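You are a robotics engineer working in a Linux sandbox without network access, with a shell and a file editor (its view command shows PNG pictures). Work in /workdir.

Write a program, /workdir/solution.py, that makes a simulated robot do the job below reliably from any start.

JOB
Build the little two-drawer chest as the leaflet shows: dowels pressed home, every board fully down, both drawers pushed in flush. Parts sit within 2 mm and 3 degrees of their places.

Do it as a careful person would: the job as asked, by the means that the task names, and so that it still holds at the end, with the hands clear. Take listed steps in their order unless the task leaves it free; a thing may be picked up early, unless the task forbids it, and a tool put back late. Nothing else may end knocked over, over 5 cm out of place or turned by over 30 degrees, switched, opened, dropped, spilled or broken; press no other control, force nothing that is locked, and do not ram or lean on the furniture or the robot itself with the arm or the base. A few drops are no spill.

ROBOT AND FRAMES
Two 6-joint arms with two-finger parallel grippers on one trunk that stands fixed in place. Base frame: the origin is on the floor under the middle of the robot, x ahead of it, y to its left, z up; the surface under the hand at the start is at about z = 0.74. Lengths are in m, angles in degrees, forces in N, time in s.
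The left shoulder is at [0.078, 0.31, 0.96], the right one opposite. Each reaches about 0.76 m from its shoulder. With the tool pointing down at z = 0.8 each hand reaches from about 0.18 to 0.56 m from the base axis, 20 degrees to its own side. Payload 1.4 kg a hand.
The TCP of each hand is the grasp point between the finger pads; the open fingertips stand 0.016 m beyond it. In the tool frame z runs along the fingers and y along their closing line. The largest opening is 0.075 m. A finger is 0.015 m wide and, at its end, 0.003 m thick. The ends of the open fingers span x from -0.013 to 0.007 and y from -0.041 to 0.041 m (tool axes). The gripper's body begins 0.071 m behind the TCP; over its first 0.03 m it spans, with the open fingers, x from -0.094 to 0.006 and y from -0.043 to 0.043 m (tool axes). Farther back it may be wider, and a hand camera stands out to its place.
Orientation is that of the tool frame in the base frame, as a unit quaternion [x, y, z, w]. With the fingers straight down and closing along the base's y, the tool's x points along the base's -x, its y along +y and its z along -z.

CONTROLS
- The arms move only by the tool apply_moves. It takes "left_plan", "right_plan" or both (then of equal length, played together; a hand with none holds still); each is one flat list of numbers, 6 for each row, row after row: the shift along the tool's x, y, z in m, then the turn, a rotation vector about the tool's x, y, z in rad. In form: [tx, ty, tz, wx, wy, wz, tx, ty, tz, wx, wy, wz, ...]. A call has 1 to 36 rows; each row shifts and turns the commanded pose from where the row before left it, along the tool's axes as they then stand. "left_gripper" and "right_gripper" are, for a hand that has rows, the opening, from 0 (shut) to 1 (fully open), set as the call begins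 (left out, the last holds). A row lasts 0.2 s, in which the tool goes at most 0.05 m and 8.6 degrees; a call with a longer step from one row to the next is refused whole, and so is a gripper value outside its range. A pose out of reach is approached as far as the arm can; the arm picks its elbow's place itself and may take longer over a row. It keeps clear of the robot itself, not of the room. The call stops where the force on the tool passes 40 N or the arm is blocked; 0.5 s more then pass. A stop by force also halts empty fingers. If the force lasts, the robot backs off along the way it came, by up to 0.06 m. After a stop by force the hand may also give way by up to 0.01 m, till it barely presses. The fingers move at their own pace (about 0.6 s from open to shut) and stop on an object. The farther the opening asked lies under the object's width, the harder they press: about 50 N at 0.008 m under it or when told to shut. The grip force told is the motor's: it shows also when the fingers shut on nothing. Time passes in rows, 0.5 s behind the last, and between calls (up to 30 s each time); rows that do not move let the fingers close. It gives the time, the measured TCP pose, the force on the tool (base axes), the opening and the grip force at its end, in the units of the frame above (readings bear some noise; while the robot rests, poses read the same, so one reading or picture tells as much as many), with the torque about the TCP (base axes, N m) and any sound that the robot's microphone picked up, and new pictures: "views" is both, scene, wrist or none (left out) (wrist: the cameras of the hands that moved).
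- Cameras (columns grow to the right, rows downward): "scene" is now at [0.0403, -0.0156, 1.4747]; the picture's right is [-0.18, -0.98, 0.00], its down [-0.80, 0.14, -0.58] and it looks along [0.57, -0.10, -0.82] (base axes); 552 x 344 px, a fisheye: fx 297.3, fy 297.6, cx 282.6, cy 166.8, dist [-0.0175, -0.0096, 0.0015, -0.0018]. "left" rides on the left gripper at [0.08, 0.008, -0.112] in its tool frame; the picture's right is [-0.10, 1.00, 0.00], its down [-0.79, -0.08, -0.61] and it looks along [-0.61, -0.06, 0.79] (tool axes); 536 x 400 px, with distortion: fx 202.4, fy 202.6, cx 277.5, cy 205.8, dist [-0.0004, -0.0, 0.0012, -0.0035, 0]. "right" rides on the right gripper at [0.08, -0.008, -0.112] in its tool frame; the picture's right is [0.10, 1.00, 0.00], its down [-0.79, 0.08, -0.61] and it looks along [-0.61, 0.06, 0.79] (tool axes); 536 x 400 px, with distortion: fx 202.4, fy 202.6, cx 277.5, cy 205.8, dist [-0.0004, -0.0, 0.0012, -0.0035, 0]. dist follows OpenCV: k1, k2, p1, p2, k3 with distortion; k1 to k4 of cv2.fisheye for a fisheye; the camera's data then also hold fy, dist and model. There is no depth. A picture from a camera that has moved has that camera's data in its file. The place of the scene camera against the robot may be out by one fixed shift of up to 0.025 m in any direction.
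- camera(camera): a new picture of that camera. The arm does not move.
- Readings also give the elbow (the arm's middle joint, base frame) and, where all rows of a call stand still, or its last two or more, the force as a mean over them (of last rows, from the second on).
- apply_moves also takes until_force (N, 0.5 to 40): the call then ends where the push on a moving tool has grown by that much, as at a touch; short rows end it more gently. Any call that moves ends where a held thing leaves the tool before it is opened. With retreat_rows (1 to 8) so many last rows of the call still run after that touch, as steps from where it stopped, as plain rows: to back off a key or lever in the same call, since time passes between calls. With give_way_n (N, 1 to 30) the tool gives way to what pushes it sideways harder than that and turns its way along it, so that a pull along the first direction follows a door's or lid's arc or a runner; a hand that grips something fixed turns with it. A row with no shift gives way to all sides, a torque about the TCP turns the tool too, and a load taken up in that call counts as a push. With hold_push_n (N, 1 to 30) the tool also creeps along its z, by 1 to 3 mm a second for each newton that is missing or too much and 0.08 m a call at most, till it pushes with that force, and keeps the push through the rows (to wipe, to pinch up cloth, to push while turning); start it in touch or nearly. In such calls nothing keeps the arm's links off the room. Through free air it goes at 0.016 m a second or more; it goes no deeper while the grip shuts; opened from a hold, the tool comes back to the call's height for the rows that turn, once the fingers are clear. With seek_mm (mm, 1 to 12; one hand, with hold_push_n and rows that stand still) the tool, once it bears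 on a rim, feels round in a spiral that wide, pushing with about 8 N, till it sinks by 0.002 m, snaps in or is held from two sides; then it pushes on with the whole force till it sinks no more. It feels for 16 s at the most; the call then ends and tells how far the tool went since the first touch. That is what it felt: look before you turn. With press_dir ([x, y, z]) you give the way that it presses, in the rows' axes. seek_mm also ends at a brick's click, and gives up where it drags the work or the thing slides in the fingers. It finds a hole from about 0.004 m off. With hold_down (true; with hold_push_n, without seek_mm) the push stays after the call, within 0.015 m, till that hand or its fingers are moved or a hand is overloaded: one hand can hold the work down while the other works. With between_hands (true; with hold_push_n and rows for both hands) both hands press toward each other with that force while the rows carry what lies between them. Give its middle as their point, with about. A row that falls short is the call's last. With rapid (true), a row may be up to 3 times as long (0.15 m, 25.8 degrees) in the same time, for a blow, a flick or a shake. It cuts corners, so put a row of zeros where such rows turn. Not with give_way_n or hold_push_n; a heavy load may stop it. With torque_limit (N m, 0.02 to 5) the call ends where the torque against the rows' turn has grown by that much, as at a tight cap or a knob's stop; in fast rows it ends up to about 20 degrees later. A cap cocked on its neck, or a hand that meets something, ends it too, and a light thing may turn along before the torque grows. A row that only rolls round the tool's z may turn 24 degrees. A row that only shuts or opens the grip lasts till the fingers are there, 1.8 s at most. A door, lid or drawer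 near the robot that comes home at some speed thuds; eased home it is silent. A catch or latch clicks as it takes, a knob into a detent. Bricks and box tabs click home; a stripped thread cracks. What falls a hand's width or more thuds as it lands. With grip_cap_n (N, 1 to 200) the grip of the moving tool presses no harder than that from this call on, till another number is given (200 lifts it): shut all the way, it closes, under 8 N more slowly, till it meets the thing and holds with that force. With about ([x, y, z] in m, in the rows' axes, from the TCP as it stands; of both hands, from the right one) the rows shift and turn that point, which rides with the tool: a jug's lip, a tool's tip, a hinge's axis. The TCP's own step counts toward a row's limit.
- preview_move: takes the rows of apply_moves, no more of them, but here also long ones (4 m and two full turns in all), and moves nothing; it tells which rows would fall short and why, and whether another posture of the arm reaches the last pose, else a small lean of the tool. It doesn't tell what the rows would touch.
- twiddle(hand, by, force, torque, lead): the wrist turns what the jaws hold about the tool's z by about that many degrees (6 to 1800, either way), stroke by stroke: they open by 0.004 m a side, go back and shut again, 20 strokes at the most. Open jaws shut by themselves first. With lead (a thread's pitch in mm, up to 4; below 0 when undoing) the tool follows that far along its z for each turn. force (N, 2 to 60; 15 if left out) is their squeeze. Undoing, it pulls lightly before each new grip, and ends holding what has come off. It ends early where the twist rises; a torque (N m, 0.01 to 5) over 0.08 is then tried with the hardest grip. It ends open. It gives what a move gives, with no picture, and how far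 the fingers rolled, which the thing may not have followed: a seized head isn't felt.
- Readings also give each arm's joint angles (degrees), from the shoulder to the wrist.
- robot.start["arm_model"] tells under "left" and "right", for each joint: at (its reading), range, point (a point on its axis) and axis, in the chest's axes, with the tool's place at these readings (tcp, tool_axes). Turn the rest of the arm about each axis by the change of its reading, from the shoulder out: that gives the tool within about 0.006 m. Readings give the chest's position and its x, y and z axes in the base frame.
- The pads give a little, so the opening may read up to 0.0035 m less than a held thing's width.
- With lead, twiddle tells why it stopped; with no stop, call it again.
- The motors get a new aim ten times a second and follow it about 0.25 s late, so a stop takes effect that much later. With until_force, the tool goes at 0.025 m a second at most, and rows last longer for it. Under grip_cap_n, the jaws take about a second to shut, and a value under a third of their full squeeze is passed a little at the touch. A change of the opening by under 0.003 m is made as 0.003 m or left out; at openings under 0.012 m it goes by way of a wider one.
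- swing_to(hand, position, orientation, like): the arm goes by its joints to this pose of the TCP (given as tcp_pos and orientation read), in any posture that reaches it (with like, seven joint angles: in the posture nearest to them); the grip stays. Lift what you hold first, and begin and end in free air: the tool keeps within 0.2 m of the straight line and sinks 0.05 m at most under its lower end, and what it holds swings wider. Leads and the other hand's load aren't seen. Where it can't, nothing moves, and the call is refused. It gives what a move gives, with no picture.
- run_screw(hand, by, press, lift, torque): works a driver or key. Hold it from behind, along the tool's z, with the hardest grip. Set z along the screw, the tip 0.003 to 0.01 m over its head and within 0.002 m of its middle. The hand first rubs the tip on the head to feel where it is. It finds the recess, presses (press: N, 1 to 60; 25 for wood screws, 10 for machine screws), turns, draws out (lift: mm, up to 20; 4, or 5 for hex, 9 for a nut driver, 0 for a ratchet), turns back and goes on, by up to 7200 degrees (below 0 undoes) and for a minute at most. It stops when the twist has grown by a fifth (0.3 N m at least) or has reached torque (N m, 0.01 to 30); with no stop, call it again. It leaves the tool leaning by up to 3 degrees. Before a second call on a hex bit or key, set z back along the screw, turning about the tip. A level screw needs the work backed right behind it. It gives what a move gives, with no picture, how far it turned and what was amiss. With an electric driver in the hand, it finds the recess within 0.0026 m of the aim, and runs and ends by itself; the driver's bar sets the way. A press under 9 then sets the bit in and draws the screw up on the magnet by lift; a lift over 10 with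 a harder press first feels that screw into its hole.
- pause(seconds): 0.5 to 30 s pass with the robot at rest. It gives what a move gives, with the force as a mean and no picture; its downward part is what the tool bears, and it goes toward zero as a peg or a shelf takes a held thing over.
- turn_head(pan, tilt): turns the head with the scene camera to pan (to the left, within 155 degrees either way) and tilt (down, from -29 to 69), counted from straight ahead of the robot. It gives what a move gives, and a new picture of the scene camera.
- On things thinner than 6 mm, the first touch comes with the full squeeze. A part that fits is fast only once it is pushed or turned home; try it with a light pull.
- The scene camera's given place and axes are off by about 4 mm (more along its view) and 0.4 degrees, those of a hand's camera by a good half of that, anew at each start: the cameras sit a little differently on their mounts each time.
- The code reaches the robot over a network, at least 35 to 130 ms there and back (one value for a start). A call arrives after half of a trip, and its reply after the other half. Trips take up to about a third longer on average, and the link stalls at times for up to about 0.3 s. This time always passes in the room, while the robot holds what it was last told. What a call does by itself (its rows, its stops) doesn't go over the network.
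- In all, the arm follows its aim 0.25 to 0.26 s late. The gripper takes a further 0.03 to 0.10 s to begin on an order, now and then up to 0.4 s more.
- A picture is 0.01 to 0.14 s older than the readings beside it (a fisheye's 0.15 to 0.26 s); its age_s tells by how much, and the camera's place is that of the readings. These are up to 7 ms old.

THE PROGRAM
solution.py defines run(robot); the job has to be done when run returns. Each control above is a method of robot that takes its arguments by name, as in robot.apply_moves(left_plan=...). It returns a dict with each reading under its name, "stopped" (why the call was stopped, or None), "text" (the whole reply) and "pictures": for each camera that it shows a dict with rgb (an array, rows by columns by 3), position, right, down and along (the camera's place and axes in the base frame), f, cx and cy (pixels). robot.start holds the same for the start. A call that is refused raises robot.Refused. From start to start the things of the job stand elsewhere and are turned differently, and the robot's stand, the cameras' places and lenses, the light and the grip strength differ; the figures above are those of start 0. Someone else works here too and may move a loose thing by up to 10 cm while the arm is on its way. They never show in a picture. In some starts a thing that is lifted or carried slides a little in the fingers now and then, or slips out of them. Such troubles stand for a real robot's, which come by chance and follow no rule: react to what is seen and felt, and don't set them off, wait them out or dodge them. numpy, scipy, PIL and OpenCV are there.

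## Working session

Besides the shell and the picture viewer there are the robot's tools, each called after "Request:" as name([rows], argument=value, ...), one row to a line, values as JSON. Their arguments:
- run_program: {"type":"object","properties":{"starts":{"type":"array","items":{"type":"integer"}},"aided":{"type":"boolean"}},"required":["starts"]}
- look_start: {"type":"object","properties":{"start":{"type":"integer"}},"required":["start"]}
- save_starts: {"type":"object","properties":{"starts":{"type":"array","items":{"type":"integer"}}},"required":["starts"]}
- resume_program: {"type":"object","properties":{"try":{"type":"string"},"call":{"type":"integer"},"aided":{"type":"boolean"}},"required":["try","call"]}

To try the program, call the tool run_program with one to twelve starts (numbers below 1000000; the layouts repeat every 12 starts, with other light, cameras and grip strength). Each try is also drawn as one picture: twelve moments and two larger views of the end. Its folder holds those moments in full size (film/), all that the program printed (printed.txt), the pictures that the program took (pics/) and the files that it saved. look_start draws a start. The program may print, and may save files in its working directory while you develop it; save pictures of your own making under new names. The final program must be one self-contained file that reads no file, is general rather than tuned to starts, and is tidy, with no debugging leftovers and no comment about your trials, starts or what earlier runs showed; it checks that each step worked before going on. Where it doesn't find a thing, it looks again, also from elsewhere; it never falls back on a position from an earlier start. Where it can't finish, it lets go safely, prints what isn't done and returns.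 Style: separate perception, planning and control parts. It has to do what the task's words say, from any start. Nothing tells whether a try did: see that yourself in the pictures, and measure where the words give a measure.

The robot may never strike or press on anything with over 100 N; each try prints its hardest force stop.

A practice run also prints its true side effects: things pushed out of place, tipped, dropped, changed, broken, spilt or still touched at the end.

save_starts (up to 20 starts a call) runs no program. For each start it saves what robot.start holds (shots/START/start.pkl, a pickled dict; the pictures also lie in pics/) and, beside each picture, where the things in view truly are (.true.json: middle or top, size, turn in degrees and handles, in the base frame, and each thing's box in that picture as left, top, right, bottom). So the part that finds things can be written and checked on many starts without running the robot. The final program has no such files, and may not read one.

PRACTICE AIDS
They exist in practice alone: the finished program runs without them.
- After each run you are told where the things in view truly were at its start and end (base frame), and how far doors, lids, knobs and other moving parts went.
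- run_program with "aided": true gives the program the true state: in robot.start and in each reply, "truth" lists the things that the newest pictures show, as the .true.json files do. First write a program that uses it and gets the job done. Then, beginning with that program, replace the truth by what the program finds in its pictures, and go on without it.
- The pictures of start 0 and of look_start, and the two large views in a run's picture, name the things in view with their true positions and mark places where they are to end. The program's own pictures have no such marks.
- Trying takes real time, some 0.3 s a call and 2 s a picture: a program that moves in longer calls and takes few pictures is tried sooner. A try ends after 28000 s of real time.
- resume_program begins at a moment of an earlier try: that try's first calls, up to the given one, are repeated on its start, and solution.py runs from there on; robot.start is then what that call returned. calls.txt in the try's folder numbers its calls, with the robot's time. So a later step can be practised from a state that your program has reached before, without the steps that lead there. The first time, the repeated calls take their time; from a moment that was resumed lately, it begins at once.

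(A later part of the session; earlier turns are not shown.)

View /tmp/a.png

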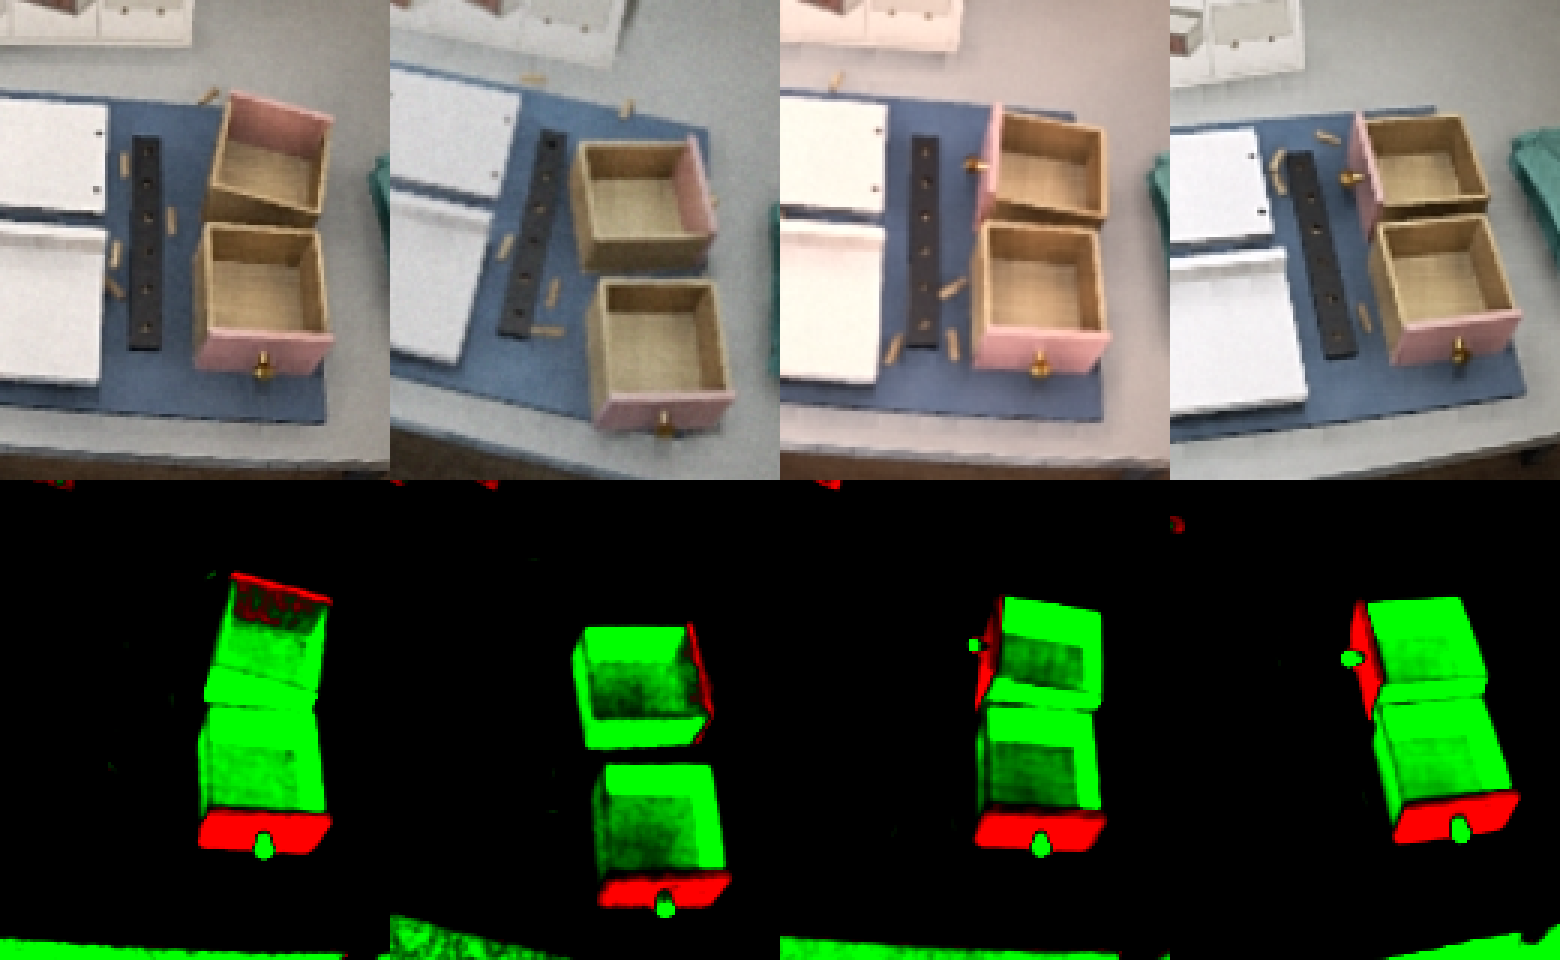

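```bash
cd /workdir; wc -l src/* dev/*; cat src/a_geometry.py src/b_kit.py
```

```text
    94 src/a_geometry.py
    85 src/b_kit.py
    98 src/c_arm.py
   324 src/d_vision.py
    96 src/e_calibration.py
   182 src/f_search.py
    52 dev/bot1.py
    45 dev/cal1.py
    10 dev/cal2.py
    31 dev/cal3.py
   118 dev/cell0.py
    11 dev/crop.py
    34 dev/dbg.py
    24 dev/e1.py
    26 dev/e2.py
    26 dev/e3.py
    22 dev/e4.py
    13 dev/e5.py
    32 dev/e6.py
    16 dev/e7.py
     2 dev/env.py
    29 dev/fitkin.py
    15 dev/fr.py
    43 dev/geo.py
    28 dev/kin.py
    36 dev/lib0.py
     3 dev/mk.sh
    13 dev/mont.py
    12 dev/ser.py
    24 dev/stiff.py
    14 dev/t1.py
    16 dev/t10.py
     8 dev/t11.py
    12 dev/t12.py
    49 dev/t13.py
     7 dev/t14.py
    18 dev/t2.py
    17 dev/t3.py
    31 dev/t4.py
    28 dev/t5.py
     7 dev/t6.py
    27 dev/t7.py
    21 dev/t8.py
    23 dev/t9.py
     5 dev/view.py
    17 dev/x1.py
    22 dev/x2.py
    30 dev/x3.py
    35 dev/x4.py
    29 dev/x5.py
    16 dev/x6.py
    28 dev/x7.py
  2004 total
"""Builds the two-drawer chest of the leaflet with a two-armed robot.

The work is described in the frame of the blue work board (x away from the robot, y to the
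left, z up from the board's face).  The parts of the program are: geometry and kit, arm model,
perception, planning, control, and the steps of the job.
"""
import itertools

import cv2
import numpy as np
from scipy.spatial.transform import Rotation

MM = 0.001
DEG = np.pi / 180
HANDS = ('left', 'right')


class Trouble(Exception):
    """A step could not be done the way it was tried."""


# ======================================================================================
# Geometry
# ======================================================================================

def rot_x(a):
    c, s = np.cos(a), np.sin(a)
    return np.array([[1, 0, 0], [0, c, -s], [0, s, c]])


def rot_y(a):
    c, s = np.cos(a), np.sin(a)
    return np.array([[c, 0, s], [0, 1, 0], [-s, 0, c]])


def rot_z(a):
    c, s = np.cos(a), np.sin(a)
    return np.array([[c, -s, 0], [s, c, 0], [0, 0, 1]])


def rot_about(vector):
    return cv2.Rodrigues(np.asarray(vector, float))[0]


def rotvec(R):
    return Rotation.from_matrix(R).as_rotvec()


def pose(p=(0, 0, 0), R=None):
    T = np.eye(4)
    T[:3, 3] = p
    if R is not None:
        T[:3, :3] = R
    return T


def inverse(T):
    return pose(-T[:3, :3].T @ T[:3, 3], T[:3, :3].T)


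def apply(T, points):
    return np.asarray(points) @ T[:3, :3].T + T[:3, 3]


def step_pose(step):
    """Pose of a small step: a shift and a rotation vector."""
    return pose(step[:3], rot_about(step[3:]))


def step_between(A, B):
    """The step, in the axes of A, that leads from pose A to pose B."""
    return np.r_[A[:3, :3].T @ (B[:3, 3] - A[:3, 3]), rotvec(A[:3, :3].T @ B[:3, :3])]


def shifted(T, shift):
    return pose(T[:3, 3] + shift, T[:3, :3])


def blend(A, B, share):
    return A @ step_pose(share * step_between(A, B))


def unit(v):
    v = np.asarray(v, float)
    return v / np.linalg.norm(v, axis=-1, keepdims=True)


def heading(T):
    return np.arctan2(T[1, 0], T[0, 0])


def spread(x, y, z, rx, ry, rz):
    """Covariance of a pose from standard deviations in millimetres and degrees."""
    return np.diag(np.square([x * MM, y * MM, z * MM, rx * DEG, ry * DEG, rz * DEG]))


# ======================================================================================
# The kit: shapes of the parts, in millimetres, each in its own frame
# ======================================================================================

OTHER, WHITE, BLUE, WOOD, PINK, BLACK, BROWN, GREY = range(8)


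class Part:
    """A rigid thing, and where it is.

    Its outline comes from boxes and from round pieces (pins, holes); the bulk lists further
    boxes that only take up room.  A held part has a hand, and a pose in that hand's tool frame.
    """

    def __init__(self, name, boxes=(), rounds=(), bulk=(), at=None, edges=True):
        self.name = name
        self.boxes, self.bulk = ([(np.array(b[0:6:2]) * MM, np.array(b[1:6:2]) * MM, b[6]) for b in group]
                                 for group in (boxes, bulk))
        self.rounds = [(points * MM, colour) for points, colour in rounds]
        self.edges = edges
        self.pose = np.eye(4) if at is None else at
        self.cov = None
        self.hand = None
        self.grip = None
        self.home = False


def turned(profile, x=0.0, y=0.0):
    """Points on an upright round piece; the profile lists (height, radius)."""
    a = np.arange(16) * np.pi / 8
    return np.vstack([np.c_[x + r * np.cos(a), y + r * np.sin(a), np.full(16, z)] for z, r in profile])


PEGS = (-42, 30)
PLINTH_X, PLINTH_TOP = 85, 17
HOLES = [(PLINTH_X + x, y) for y in (-127.5, 0, 127.5) for x in PEGS]
HOLDER_Y = -178
HOLDER_HOLES = [(x, HOLDER_Y) for x in (-100, -60, -20, 20, 60, 100)]
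UPRIGHTS = {'partition': (54.2, 185, 0), 'right side': (67.5, 232, -127.5), 'left side': (67.5, 279, 127.5)}
BACK_Y = 322
TABLE = -9


def make_board():
    """The work board with all that is fixed to it: the plinth, a dowel holder, rails and clips."""
    holes = [(turned([(PLINTH_TOP, 4.2)], x, y), BLACK) for x, y in HOLES]
    rails = [(-150, -50, y - 6, y + 6, 0, 25, BLACK) for y in (-70, 70)]
    racks = [(y, 40, 8) for _, y, _ in UPRIGHTS.values()] + [(BACK_Y, 75, 2)]
    clips = [(a * x - 8, a * x + 8, y + b * (half + 2) - 2, y + b * (half + 2) + 2, 0, 16, BLACK)
             for y, x, half in racks for a in (-1, 1) for b in (-1, 1)]
    boxes = [(-180, 180, -350.3, 350.3, -8, -0.7, BLUE), (17.6, 152.4, -134.8, 134.8, 2.5, 16.8, WHITE),
             (-120, 120, -193.3, -163, 0.5, 11.3, BLACK)]
    return Part('work board', boxes, holes, rails + clips)


def make_upright(name):
    rear, y, _ = UPRIGHTS[name]
    pins = [(turned([(75, 4), (82.5, 4), (84.7, 2.5)], x), WOOD) for x in PEGS]
    return Part(name, [(-67.5, rear, -7.4, 7.4, 0.5, 74.7, WHITE)], pins,
                [(x - 4, x + 4, -4, 4, 75, 85, WOOD) for x in PEGS], pose((0, y * MM, 0)))


def make_back():
    return Part('back', [(-124.5, 124.5, -1.4, 1.4, -0.3, 73.2, BROWN)], at=pose((0, BACK_Y * MM, 0)))


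def make_top():
    return Part('top', [(-67.4, 67.4, -134.8, 134.8, 0.3, 14.8, WHITE), (55.6, 67.4, -134.8, 134.8, 14.8, 40, WHITE)],
                at=pose((-0.1, 0, 0.025)))


def make_drawer(at):
    """A drawer; its frame is at the middle of the front's lower edge, with x toward the back."""
    boxes = [(0, 7.8, -55.2, 55.2, 0.5, 73, PINK), (7.8, 119, -50.3, -44.8, 0, 63, WOOD),
             (7.8, 119, 44.8, 50.3, 0, 63, WOOD), (114, 119, -44.8, 44.8, 0, 63, WOOD), (7.8, 114, -44.8, 44.8, 0, 4.5, WOOD)]
    knob = turned([(-20, 5), (-17, 8), (-13, 8)])[:, ::-1] + [0, 0, 36.5]
    return Part('drawer', boxes, [(knob, WOOD)], [(-20, 0, -8, 8, 28.5, 44.5, WOOD)], at)


def make_dowel(at):
    """A dowel; its frame is in its middle, with z along it."""
    shape = turned([(-15, 2.6), (-13.3, 4), (13.3, 4), (15, 2.6)])
    return Part('dowel', rounds=[(shape, WOOD)], bulk=[(-3.8, 3.8, -3.8, 3.8, -15, 15, WOOD)], at=at)
```

```bash
cd /workdir; cat src/c_arm.py src/d_vision.py
```

```text
# ======================================================================================
# The arms: kinematics in the robot's base frame, and the shape of a hand
# ======================================================================================

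SHOULDER = {'left': np.array([0.06, 0.3, 0.96]), 'right': np.array([0.06, -0.3, 0.96])}
SHOULDER_OUT, UPPER_ARM, FOREARM, FOREARM_BEND, WRIST = 0.0191, 0.264, 0.2531, 0.2398, 0.0748
TOOL = np.array([0.0441, 0, 0.1654])
JOINT_LOW = np.array([-120, -60, 27, -81, -80, -110]) * DEG
JOINT_HIGH = np.array([120, 105, 165, 81, 80, 110]) * DEG
STIFFNESS = np.array([350, 350, 350, 20, 20, 20.0])
STICKING = np.array([0.1, 0.4, 0.5, 0.8, 0.6, 0.4]) * DEG
FULL_OPENING = 0.075
TIP = 0.016


def chain(q, hand):
    """The joints' places and axes, and the tool's pose."""
    R1 = rot_z(q[0])
    R2, R3, R4 = R1 @ rot_y(q[1]), R1 @ rot_y(q[1] + q[2] - FOREARM_BEND), R1 @ rot_y(q[1] + q[2] + q[3])
    R6 = R4 @ rot_x(q[4]) @ rot_z(q[5])
    shoulder = SHOULDER[hand] + SHOULDER_OUT * R1[:, 0]
    elbow = shoulder + UPPER_ARM * R2[:, 2]
    wrist = elbow + FOREARM * R3[:, 2]
    hub = wrist + WRIST * R4[:, 2]
    places = np.array([SHOULDER[hand], shoulder, elbow, wrist, hub, hub])
    axes = np.array([R1[:, 2], R1[:, 1], R1[:, 1], R1[:, 1], R4[:, 0], R6[:, 2]])
    return places, axes, pose(hub + R6 @ TOOL, R6)


def forward(q, hand):
    return chain(q, hand)[2]


def jacobian(q, hand, point=(0, 0, 0)):
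    """Shift and turn (base axes) of a point of the tool for a turn of each joint."""
    places, axes, tool = chain(q, hand)
    return np.vstack([np.cross(axes, apply(tool, point) - places).T, axes.T])


def backward(T, hand):
    """Joint angles for one or many tool poses; NaN beyond the arm's length."""
    R = T[..., :3, :3]
    hub = T[..., :3, 3] - R @ TOOL - SHOULDER[hand]
    q0 = np.arctan2(hub[..., 1], hub[..., 0])
    c, s = np.cos(q0)[..., None], np.sin(q0)[..., None]
    ahead, aside = c * R[..., 0, :] + s * R[..., 1, :], c * R[..., 1, :] - s * R[..., 0, :]
    pitch = np.arctan2(ahead[..., 2], R[..., 2, 2]) % (2 * np.pi)
    out = np.hypot(hub[..., 0], hub[..., 1]) - SHOULDER_OUT - WRIST * np.sin(pitch)
    up = hub[..., 2] - WRIST * np.cos(pitch)
    cosine = (out ** 2 + up ** 2 - UPPER_ARM ** 2 - FOREARM ** 2) / (2 * UPPER_ARM * FOREARM)
    bend = np.where(np.abs(cosine) < 1, np.arccos(np.clip(cosine, -1, 1)), np.nan)
    q1 = np.arctan2(out, up) - np.arctan2(FOREARM * np.sin(bend), UPPER_ARM + FOREARM * np.cos(bend))
    q2 = bend + FOREARM_BEND
    return np.stack([q0, q1, q2, pitch - q1 - q2, -np.arcsin(np.clip(aside[..., 2], -1, 1)),
                     np.arctan2(aside[..., 0], aside[..., 1])], axis=-1)


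def read_joints(reply, hand):
    """Joint angles that agree best with the rounded readings of joints, elbow and tool."""
    angles = reply[hand + '_joint angles']
    side = -1 if hand == 'left' else 1
    q = np.array([side * angles[0], angles[1], angles[3], angles[4], side * (angles[5] - 90), side * angles[6]]) * DEG
    places, axes, tool = chain(q, hand)
    elbow = np.cross(axes, places[2] - places).T * [1, 1, 0, 0, 0, 0]
    turn = Rotation.from_quat(reply[hand + '_orientation']).as_matrix() @ tool[:3, :3].T
    J = np.vstack([np.eye(6), jacobian(q, hand), elbow[:2]])
    gap = np.r_[np.zeros(6), reply[hand + '_tcp_pos'] - tool[:3, 3], rotvec(turn), (reply[hand + '_elbow'] - places[2])[:2]]
    weight = 1 / np.r_[[0.04 * DEG] * 6, [0.06 * MM] * 3, [0.05 * DEG] * 3, [0.12 * MM] * 2]
    return q + np.linalg.lstsq(J * weight[:, None], gap * weight, rcond=None)[0]


def joint_room(q):
    """How far the nearest joint is from its limit; negative if beyond it or out of reach."""
    return np.nan_to_num(np.minimum(q - JOINT_LOW, JOINT_HIGH - q), nan=-1.0).min(axis=-1)


def tool_axes(azimuth, tilt, roll=0.0):
    """Fingers down, tilted forward toward the azimuth with the camera underneath, then rolled."""
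    return rot_z(azimuth) @ rot_y(-tilt) @ np.diag([-1.0, 1, -1]) @ rot_z(roll)


# Along a finger, in millimetres: z in the tool frame, x of its back edge, its thickness.
FINGER = np.array([(16, -13, 3), (8, -18, 4.5), (0, -25, 6.5), (-10, -33, 9.5), (-20, -43, 12.5), (-32, -59, 16),
                   (-42, -80, 19), (-54, -94, 23), (-68, -94, 25)])
HAND_BOXES = [(-94, 7, -44, 44, -101, -68, BLACK), (-76, -12, -32, 32, -200, -101, BLACK),
              (-12, 70, -10, 10, -134, -122, BLACK), (66, 102, -24, 24, -140, -110, BLACK)]


def hand_boxes(width):
    """Boxes round a hand that is open this wide."""
    half = width / MM / 2
    boxes = list(HAND_BOXES)
    for (z1, front, thin), (z0, back, thick) in zip(FINGER[:-1], FINGER[1:]):
        outer, edge = half + (thin + thick) / 2, (front + back) / 2
        boxes += [(edge, 5, half, outer, z0, z1, BLACK), (edge, 5, -outer, -half, z0, z1, BLACK)]
    return boxes


# ======================================================================================
# Perception: pictures, outlines of the parts in them, and fits of poses to the outlines
# ======================================================================================

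# Usual log brightness and log red/blue ratio of each material; unknown for OTHER.
TINT = np.array([[np.nan, np.nan], [0, 0.05], [-0.8, -0.45], [-0.4, 0.6], [-0.4, 0.3],
                 [-1.6, 0.05], [-1.2, 0.65], [-0.15, 0.0]])
BOX_EDGES = [(axis, a, b) for axis in range(3) for a in (0, 1) for b in (0, 1)]


class Picture:
    """One picture, its lens, and the camera's pose in the board frame."""

    def __init__(self, data, hand=None):
        self.hand = hand
        self.rgb = data['rgb'].astype(np.float32)
        self.size = np.array(self.rgb.shape[1::-1])
        self.focal = np.array([data['f'], data.get('fy', data['f'])])
        self.centre = np.array([data['cx'], data['cy']])
        self.dist = np.r_[data.get('dist', ()), np.zeros(5)][:5]
        self.fisheye = data.get('model') == 'fisheye'
        u, _, v = np.linalg.svd(np.array([data['right'], data['down'], data['along']]).T)
        self.given = pose(data['position'], u @ v)
        self.pose = self.given
        self.cov = self.solids = self.free = None

    def bend(self, xy):
        r2 = np.sum(xy * xy, axis=-1, keepdims=True)
        if self.fisheye:
            r = np.sqrt(r2) + 1e-12
            angle = np.arctan(r)
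            return xy * angle * np.polyval(np.r_[self.dist[3::-1], 1], angle ** 2) / r
        k1, k2, p1, p2, k3 = self.dist
        p = np.array([p2, p1])
        return xy * (1 + r2 * (k1 + r2 * (k2 + r2 * k3)) + 2 * (xy @ p)[..., None]) + p * r2

    def project(self, points):
        """Pixels and depths of points of the board frame."""
        local = (points - self.pose[:3, 3]) @ self.pose[:3, :3]
        depth = local[..., 2]
        xy = np.clip(local[..., :2] / np.maximum(depth, 1e-4)[..., None], -8, 8)
        return self.bend(xy) * self.focal + self.centre, depth

    def rays(self, pixels):
        """Directions through pixels, scaled to unit depth."""
        bent = (np.asarray(pixels, float) - self.centre) / self.focal
        if self.fisheye:
            r = np.linalg.norm(bent, axis=-1, keepdims=True) + 1e-12
            angle = r
            for _ in range(4):
                angle = r / np.polyval(np.r_[self.dist[3::-1], 1], angle ** 2)
            xy = bent * np.tan(np.minimum(angle, 1.5)) / r
        else:
            xy = bent
            for _ in range(3):
                xy = xy + bent - self.bend(xy)
        return np.concatenate([xy, np.ones_like(xy[..., :1])], axis=-1) @ self.pose[:3, :3].T

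    def on_level(self, pixels, z):
        rays = self.rays(pixels)
        return self.pose[:3, 3] + rays * ((z - self.pose[2, 3]) / rays[..., 2:])

    def inside(self, pixels, margin=2):
        return np.all((pixels > margin) & (pixels < self.size - 1 - margin), axis=-1)

    def sample(self, pixels, image=None):
        image = self.rgb if image is None else image
        flat = pixels.reshape(-1, pixels.shape[-2], 2).astype(np.float32)
        values = cv2.remap(image, flat, None, cv2.INTER_LINEAR, borderMode=cv2.BORDER_REPLICATE)
        return values.reshape(pixels.shape[:-1] + image.shape[2:])


class Solids:
    """The boxes of some parts as they stand, for rays and distances."""

    def __init__(self, parts, bulk=True):
        rows = [(part, lo, hi, colour) for part in parts for lo, hi, colour in part.boxes + part.bulk * bulk]
        self.parts = [row[0] for row in rows]
        self.axes = np.array([part.pose[:3, :3] for part in self.parts]).reshape(-1, 3, 3)
        self.middle = np.array([apply(part.pose, (lo + hi) / 2) for part, lo, hi, _ in rows]).reshape(-1, 3)
        self.half = np.array([(hi - lo) / 2 for _, lo, hi, _ in rows]).reshape(-1, 3)
        self.colour = np.array([row[3] for row in rows] + [OTHER])

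    def cast(self, origin, rays):
        """For each ray the depth of the first hit, the box (-1 for none) and its face."""
        shape = rays.shape[:-1]
        rays = rays.reshape(-1, 3).astype(np.float32)
        start = np.einsum('bji,bj->bi', self.axes, origin - self.middle)
        enters, leave = [], np.inf
        for axis in range(3):
            slope = 1 / (rays @ self.axes[:, :, axis].T.astype(np.float32) + np.float32(1e-9))
            middle = -start[:, axis].astype(np.float32) * slope
            reach = self.half[:, axis].astype(np.float32) * np.abs(slope)
            enters.append(middle - reach)
            leave = np.minimum(leave, middle + reach)
        enter = np.maximum(np.maximum(enters[0], enters[1]), enters[2])
        enter[(enter > leave) | (enter < 0.002)] = np.inf
        box = enter.argmin(axis=1)
        row = np.arange(len(box))
        depth = enter[row, box]
        face = np.argmax([e[row, box] for e in enters], axis=0)
        none = np.isinf(depth)
        return depth.reshape(shape), np.where(none, -1, box).reshape(shape), np.where(none, 0, face).reshape(shape)

    def distance(self, points):
        """Signed distance of each point from the nearest box."""
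        least = np.full(points.shape[:-1], np.inf)
        flat = points.reshape(-1, 3)
        low, high = flat.min(axis=0) - 0.04, flat.max(axis=0) + 0.04
        reach = np.einsum('bij,bj->bi', np.abs(self.axes), self.half)
        for b in np.flatnonzero(np.all((self.middle + reach > low) & (self.middle - reach < high), axis=1)):
            beyond = np.abs((points - self.middle[b]) @ self.axes[b]) - self.half[b]
            outside = np.sqrt(np.square(np.maximum(beyond, 0)).sum(axis=-1))
            least = np.minimum(least, outside + np.minimum(beyond.max(axis=-1), 0))
        return np.minimum(least, 0.04)


def box_pieces(picture, part):
    """Short pieces (from, to) of the box edges of a part that face the camera."""
    eye = apply(inverse(part.pose), picture.pose[:3, 3])
    lines = []
    for lo, hi, _ in part.boxes:
        ends = (lo, hi)
        facing = (eye < lo, eye > hi)
        for axis, a, b in BOX_EDGES:
            i, j = (axis + 1) % 3, (axis + 2) % 3
            if facing[a][i] or facing[b][j]:
                line = np.array([lo, hi])
                line[:, i], line[:, j] = ends[a][i], ends[b][j]
                lines.append(line)
    if not lines:
        return np.zeros((0, 2, 3))
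    lines = apply(part.pose, np.array(lines))
    share = np.linspace(0, 1, 41)
    pixels, depth = picture.project(lines[:, :1] + share[:, None] * (lines[:, 1:] - lines[:, :1]))
    seen = picture.inside(pixels, -10) & (depth > 0.02)
    lengths = np.linalg.norm(np.diff(pixels, axis=1), axis=2) * (seen[:, 1:] & seen[:, :-1])
    pieces = [np.zeros((0, 2, 3))]
    for line, run in zip(lines, np.c_[np.zeros(len(lines)), np.cumsum(lengths, axis=1)]):
        if run[-1] > 7:
            cuts = np.interp(np.linspace(1.5, run[-1] - 1.5, int(run[-1] / 16) + 2), run, share)
            points = line[0] + cuts[:, None] * (line[1] - line[0])
            pieces.append(np.stack([points[:-1], points[1:]], axis=1))
    return np.concatenate(pieces)


def round_pieces(picture, points):
    """Short pieces of the outline of a convex round piece, with its inside on their left."""
    pixels, depth = picture.project(points)
    if depth.min() < 0.02 or not picture.inside(pixels).any():
        return np.zeros((0, 2, 3))
    hull = cv2.convexHull(pixels.astype(np.float32), clockwise=True, returnPoints=False)[:, 0]
    hull = np.r_[hull, hull[0]]
    run = np.r_[0, np.cumsum(np.linalg.norm(np.diff(pixels[hull], axis=0), axis=1))]
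    if run[-1] < 11:
        return np.zeros((0, 2, 3))
    middles = np.linspace(0, run[-1], max(6, int(run[-1] / 4)), endpoint=False)
    at = (middles[:, None] + [-0.8, 0.8]) % run[-1]
    return np.stack([np.interp(at, run, points[hull, axis]) for axis in range(3)], axis=-1)


class Outline:
    """The pieces of outline that a picture should show, and the edges found near each."""

    def __init__(self, picture, parts, solids, reach):
        pieces, owner, colour = [np.zeros((0, 2, 3))], [], []
        for index, part in enumerate(parts):
            if part.edges:
                groups = [(round_pieces(picture, apply(part.pose, points)), c) for points, c in part.rounds]
                for found, c in groups + [(box_pieces(picture, part), -1)]:
                    pieces.append(found)
                    owner += [index] * len(found)
                    colour += [c] * len(found)
        pieces, owner, colour = np.concatenate(pieces), np.array(owner, int), np.array(colour, int)
        pixels, depth = picture.project(pieces)
        along = unit(pixels[:, 1] - pixels[:, 0] + 1e-9)
        normal = np.c_[-along[:, 1], along[:, 0]]
        across = pixels[:, :, None] + np.array([-2.6, -0.8, 0.8, 2.6])[:, None] * normal[:, None, None]
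        hit, box, face = solids.cast(picture.pose[:3, 3], picture.rays(across))
        label, seen = box * 3 + face, solids.colour[box]
        is_round = colour >= 0
        hidden = hit < (depth * 0.96 - 0.002)[:, :, None]
        grazing = picture.focal[0] * 0.06
        near = np.abs(hit - depth[:, :, None]) < depth[:, :, None] / grazing
        index_of = {id(part): index for index, part in enumerate(parts)}
        own = np.array([index_of.get(id(part), -1) for part in solids.parts] + [-1])[box] == owner[:, None, None]
        step = (label[:, :, 1] != label[:, :, 2]) & np.any((own & near)[:, :, 1:3], axis=2)
        flush = (face[:, :, 1] == face[:, :, 2]) & (seen[:, :, 1] == seen[:, :, 2]) & np.all(near[:, :, 1:3], axis=2)
        step &= ~(flush & np.all(own[:, :, 1:3], axis=2))
        contrast = seen[:, :, 1] != seen[:, :, 2]
        alone = (label[:, :, 0] == label[:, :, 1]) & (label[:, :, 2] == label[:, :, 3])
        plain = (seen[:, :, 0] == seen[:, :, 1]) & (seen[:, :, 2] == seen[:, :, 3])
        good_box = np.all(step & (alone | (contrast & plain)), axis=1) & np.all(seen[:, 0] == seen[:, 1], axis=1)
        covered = hit < (depth - 0.0006 - depth / picture.focal[0])[:, :, None]
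        sunk = np.any(covered[:, :, 1], axis=1) & (colour != BLACK)
        good_round = ~sunk & ~np.any(hidden[:, :, :2] | (hidden & ~own)[:, :, 2:], axis=(1, 2))
        keep = np.where(is_round, good_round, good_box) & np.all(picture.inside(pixels, 4), axis=1)
        sides = np.c_[np.where(is_round, colour, seen[:, 0, 1]), seen[:, 0, 2]]

        self.picture, self.owner, self.sides = picture, owner[keep], sides[keep]
        self.pixels, self.normal, self.points = pixels[keep], normal[keep], pieces[keep].mean(axis=1)
        self.noise = np.where(is_round, 0.5, np.where(np.all(alone & contrast, axis=1), 0.3, 0.55))[keep]
        moved = picture.project(self.points[:, None] + np.vstack([np.zeros(3), 1e-4 * np.eye(3)]))[0]
        self.slope = np.einsum('nij,nj->ni', moved[:, 1:] - moved[:, :1], self.normal) / 1e-4
        self.offsets, self.weights = self.search(reach) if keep.any() else (np.zeros((0, 3)), np.zeros((0, 3)))

    def search(self, reach):
        """The three likeliest edges across each piece: their offsets in pixels and their weights."""
        steps = np.arange(-reach - 2, reach + 2.1, 0.5)
        share = np.linspace(0, 1, 7)[:, None]
        line = self.pixels[:, :1] + share * (self.pixels[:, 1:] - self.pixels[:, :1])
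        profile = self.picture.sample(line[:, :, None] + steps[:, None] * self.normal[:, None, None]).mean(axis=1)
        change = profile[:, 3:] + profile[:, 2:-1] - profile[:, 1:-2] - profile[:, :-3]
        strength = np.sqrt(np.square(change).mean(axis=2)) / 2
        before, middle, after = strength[:, :-2], strength[:, 1:-1], strength[:, 2:]
        fine = 0.25 * (after - before) / np.maximum(2 * middle - before - after, 1e-3)
        offsets = (steps[2:-3] + 0.25) + np.clip(fine, -0.25, 0.25)
        logs = np.log(profile + 12)
        jump = logs[:, :-5] - logs[:, 5:]
        light, tint = jump.mean(axis=2), jump[..., 0] - jump[..., 2]
        expected = TINT[self.sides[:, 0]] - TINT[self.sides[:, 1]]
        misfit = np.square((light - expected[:, :1]) / 0.6) + np.square((tint - 0.8 * expected[:, 1:]) / 0.28)
        match = np.where(np.isnan(misfit), 0.4, 0.04 + np.exp(-0.5 * np.nan_to_num(misfit)))
        weights = np.where((middle >= before) & (middle > after), match * middle ** 2 / (middle ** 2 + 36), 0)
        best = np.argsort(-weights * (1 - 0.3 * np.abs(offsets) / reach), axis=1)[:, :4]
        return np.take_along_axis(offsets, best, 1), np.take_along_axis(weights, best, 1)

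    def jacobian(self, T):
        """Pixels that each piece moves for a step of a frame T that carries it."""
        return np.c_[self.slope @ T[:3, :3], np.cross(self.points - T[:3, 3], self.slope) @ T[:3, :3]]


def agreement(offsets, weights, moved, width):
    """Weight of each found edge when the pieces have moved so far."""
    return weights * np.exp(-0.5 * np.square((offsets - moved[..., None]) / width))


def solve_offsets(J, offsets, weights, noise, mean, cov, widths, starts):
    """The robust step that lays the pieces on their edges, and its information matrix."""
    prior = np.linalg.inv(cov)
    trials = [np.zeros(len(mean))]
    if starts:
        draws = np.random.default_rng(0).standard_normal((starts, len(mean))) @ np.linalg.cholesky(cov).T + mean
        scores = agreement(offsets, weights, draws @ J.T, widths[0]).max(axis=2).sum(axis=1)
        trials += list(draws[np.argsort(-scores)[:5]])
    best = None
    rows = np.arange(len(J))
    for step in trials:
        for width in widths:
            for _ in range(2):
                support = agreement(offsets, weights, J @ step, width)
                choice = support.argmax(axis=1)
                trust = support[rows, choice] / (support.sum(axis=1) + 0.12)
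                scale = trust / (noise ** 2 + max(width - 0.7, 0) ** 2)
                information = J.T @ (J * scale[:, None])
                step = np.linalg.solve(information + prior, J.T @ (scale * offsets[rows, choice]) + prior @ mean)
        score = 3 * trust.sum() - 0.5 * (step - mean) @ prior @ (step - mean)
        if best is None or score > best[0]:
            best = score, step, information, trust
    return best[1:]


def fit(pictures, parts, free=(), blockers=()):
    """Adjusts the pictures' cameras and the free parts to the edges; all need a covariance.

    A held part rides on the camera of its hand.  Returns for each part the number of pieces
    of outline that were looked for and the number found.
    """
    blocks = list(pictures) + list(free)
    cameras = {picture.hand: picture for picture in pictures}
    carrier = {id(part): cameras.get(part.hand) if part.hand else None for part in list(parts) + list(blockers)}
    size = 6 * len(blocks)
    cov = np.zeros((size, size))
    for i, block in enumerate(blocks):
        cov[6 * i:6 * i + 6, 6 * i:6 * i + 6] = block.cov
    total = np.zeros(size)
    reach = None
    for round_number in range(4):
        solids = Solids(list(parts) + list(blockers), bulk=False)
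        outlines = [Outline(picture, parts, solids, reach or 4) for picture in pictures]
        J = np.zeros((sum(len(o.owner) for o in outlines), size))
        first = 0
        for outline in outlines:
            rows = slice(first, first + len(outline.owner))
            first = rows.stop
            for i, block in enumerate(blocks):
                rides = np.array([part is block or carrier[id(part)] is block for part in parts], float)
                sign = rides[outline.owner] - (block is outline.picture)
                J[rows, 6 * i:6 * i + 6] = sign[:, None] * outline.jacobian(block.pose)
        if len(J) == 0:
            return {part: (0, 0) for part in parts}
        if reach is None:
            doubt = np.percentile(np.sqrt(np.einsum('ni,ij,nj->n', J, cov, J)), 90)
            reach = int(np.clip(2.5 * doubt + 2, 4, 36))
            for outline in outlines:
                if reach > 4 and len(outline.owner):
                    outline.offsets, outline.weights = outline.search(reach)
        offsets, weights, noise = (np.concatenate([getattr(o, key) for o in outlines])
                                   for key in ('offsets', 'weights', 'noise'))
        widths = np.geomspace(np.clip(reach / 4, 1.2, 4), 0.7, 3 if reach <= 4 else 5)
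        starts = 0 if reach <= 5 else min(25 * reach, 600)
        step, information, trust = solve_offsets(J, offsets, weights, noise, -total, cov, widths, starts)
        total += step
        for i, block in enumerate(blocks):
            before, block.pose = block.pose, block.pose @ step_pose(step[6 * i:6 * i + 6])
            for part in list(parts) + list(blockers):
                if carrier[id(part)] is block:
                    part.pose = block.pose @ inverse(before) @ part.pose
        moved = np.abs(J @ step).max()
        if moved < 0.7 and reach <= 6:
            break
        reach = 4 if moved < 8 else 6
    after = np.linalg.inv(information + np.linalg.inv(cov))
    for i, block in enumerate(blocks):
        block.cov = after[6 * i:6 * i + 6, 6 * i:6 * i + 6]
    owner = np.concatenate([o.owner for o in outlines])
    first = 0
    for outline in outlines:
        outline.trust = trust[first:first + len(outline.owner)]
        outline.picture.outline = outline
        first += len(outline.owner)
    return {part: (int(np.sum(owner == i)), int(np.sum(trust[owner == i] > 0.4))) for i, part in enumerate(parts)}
```

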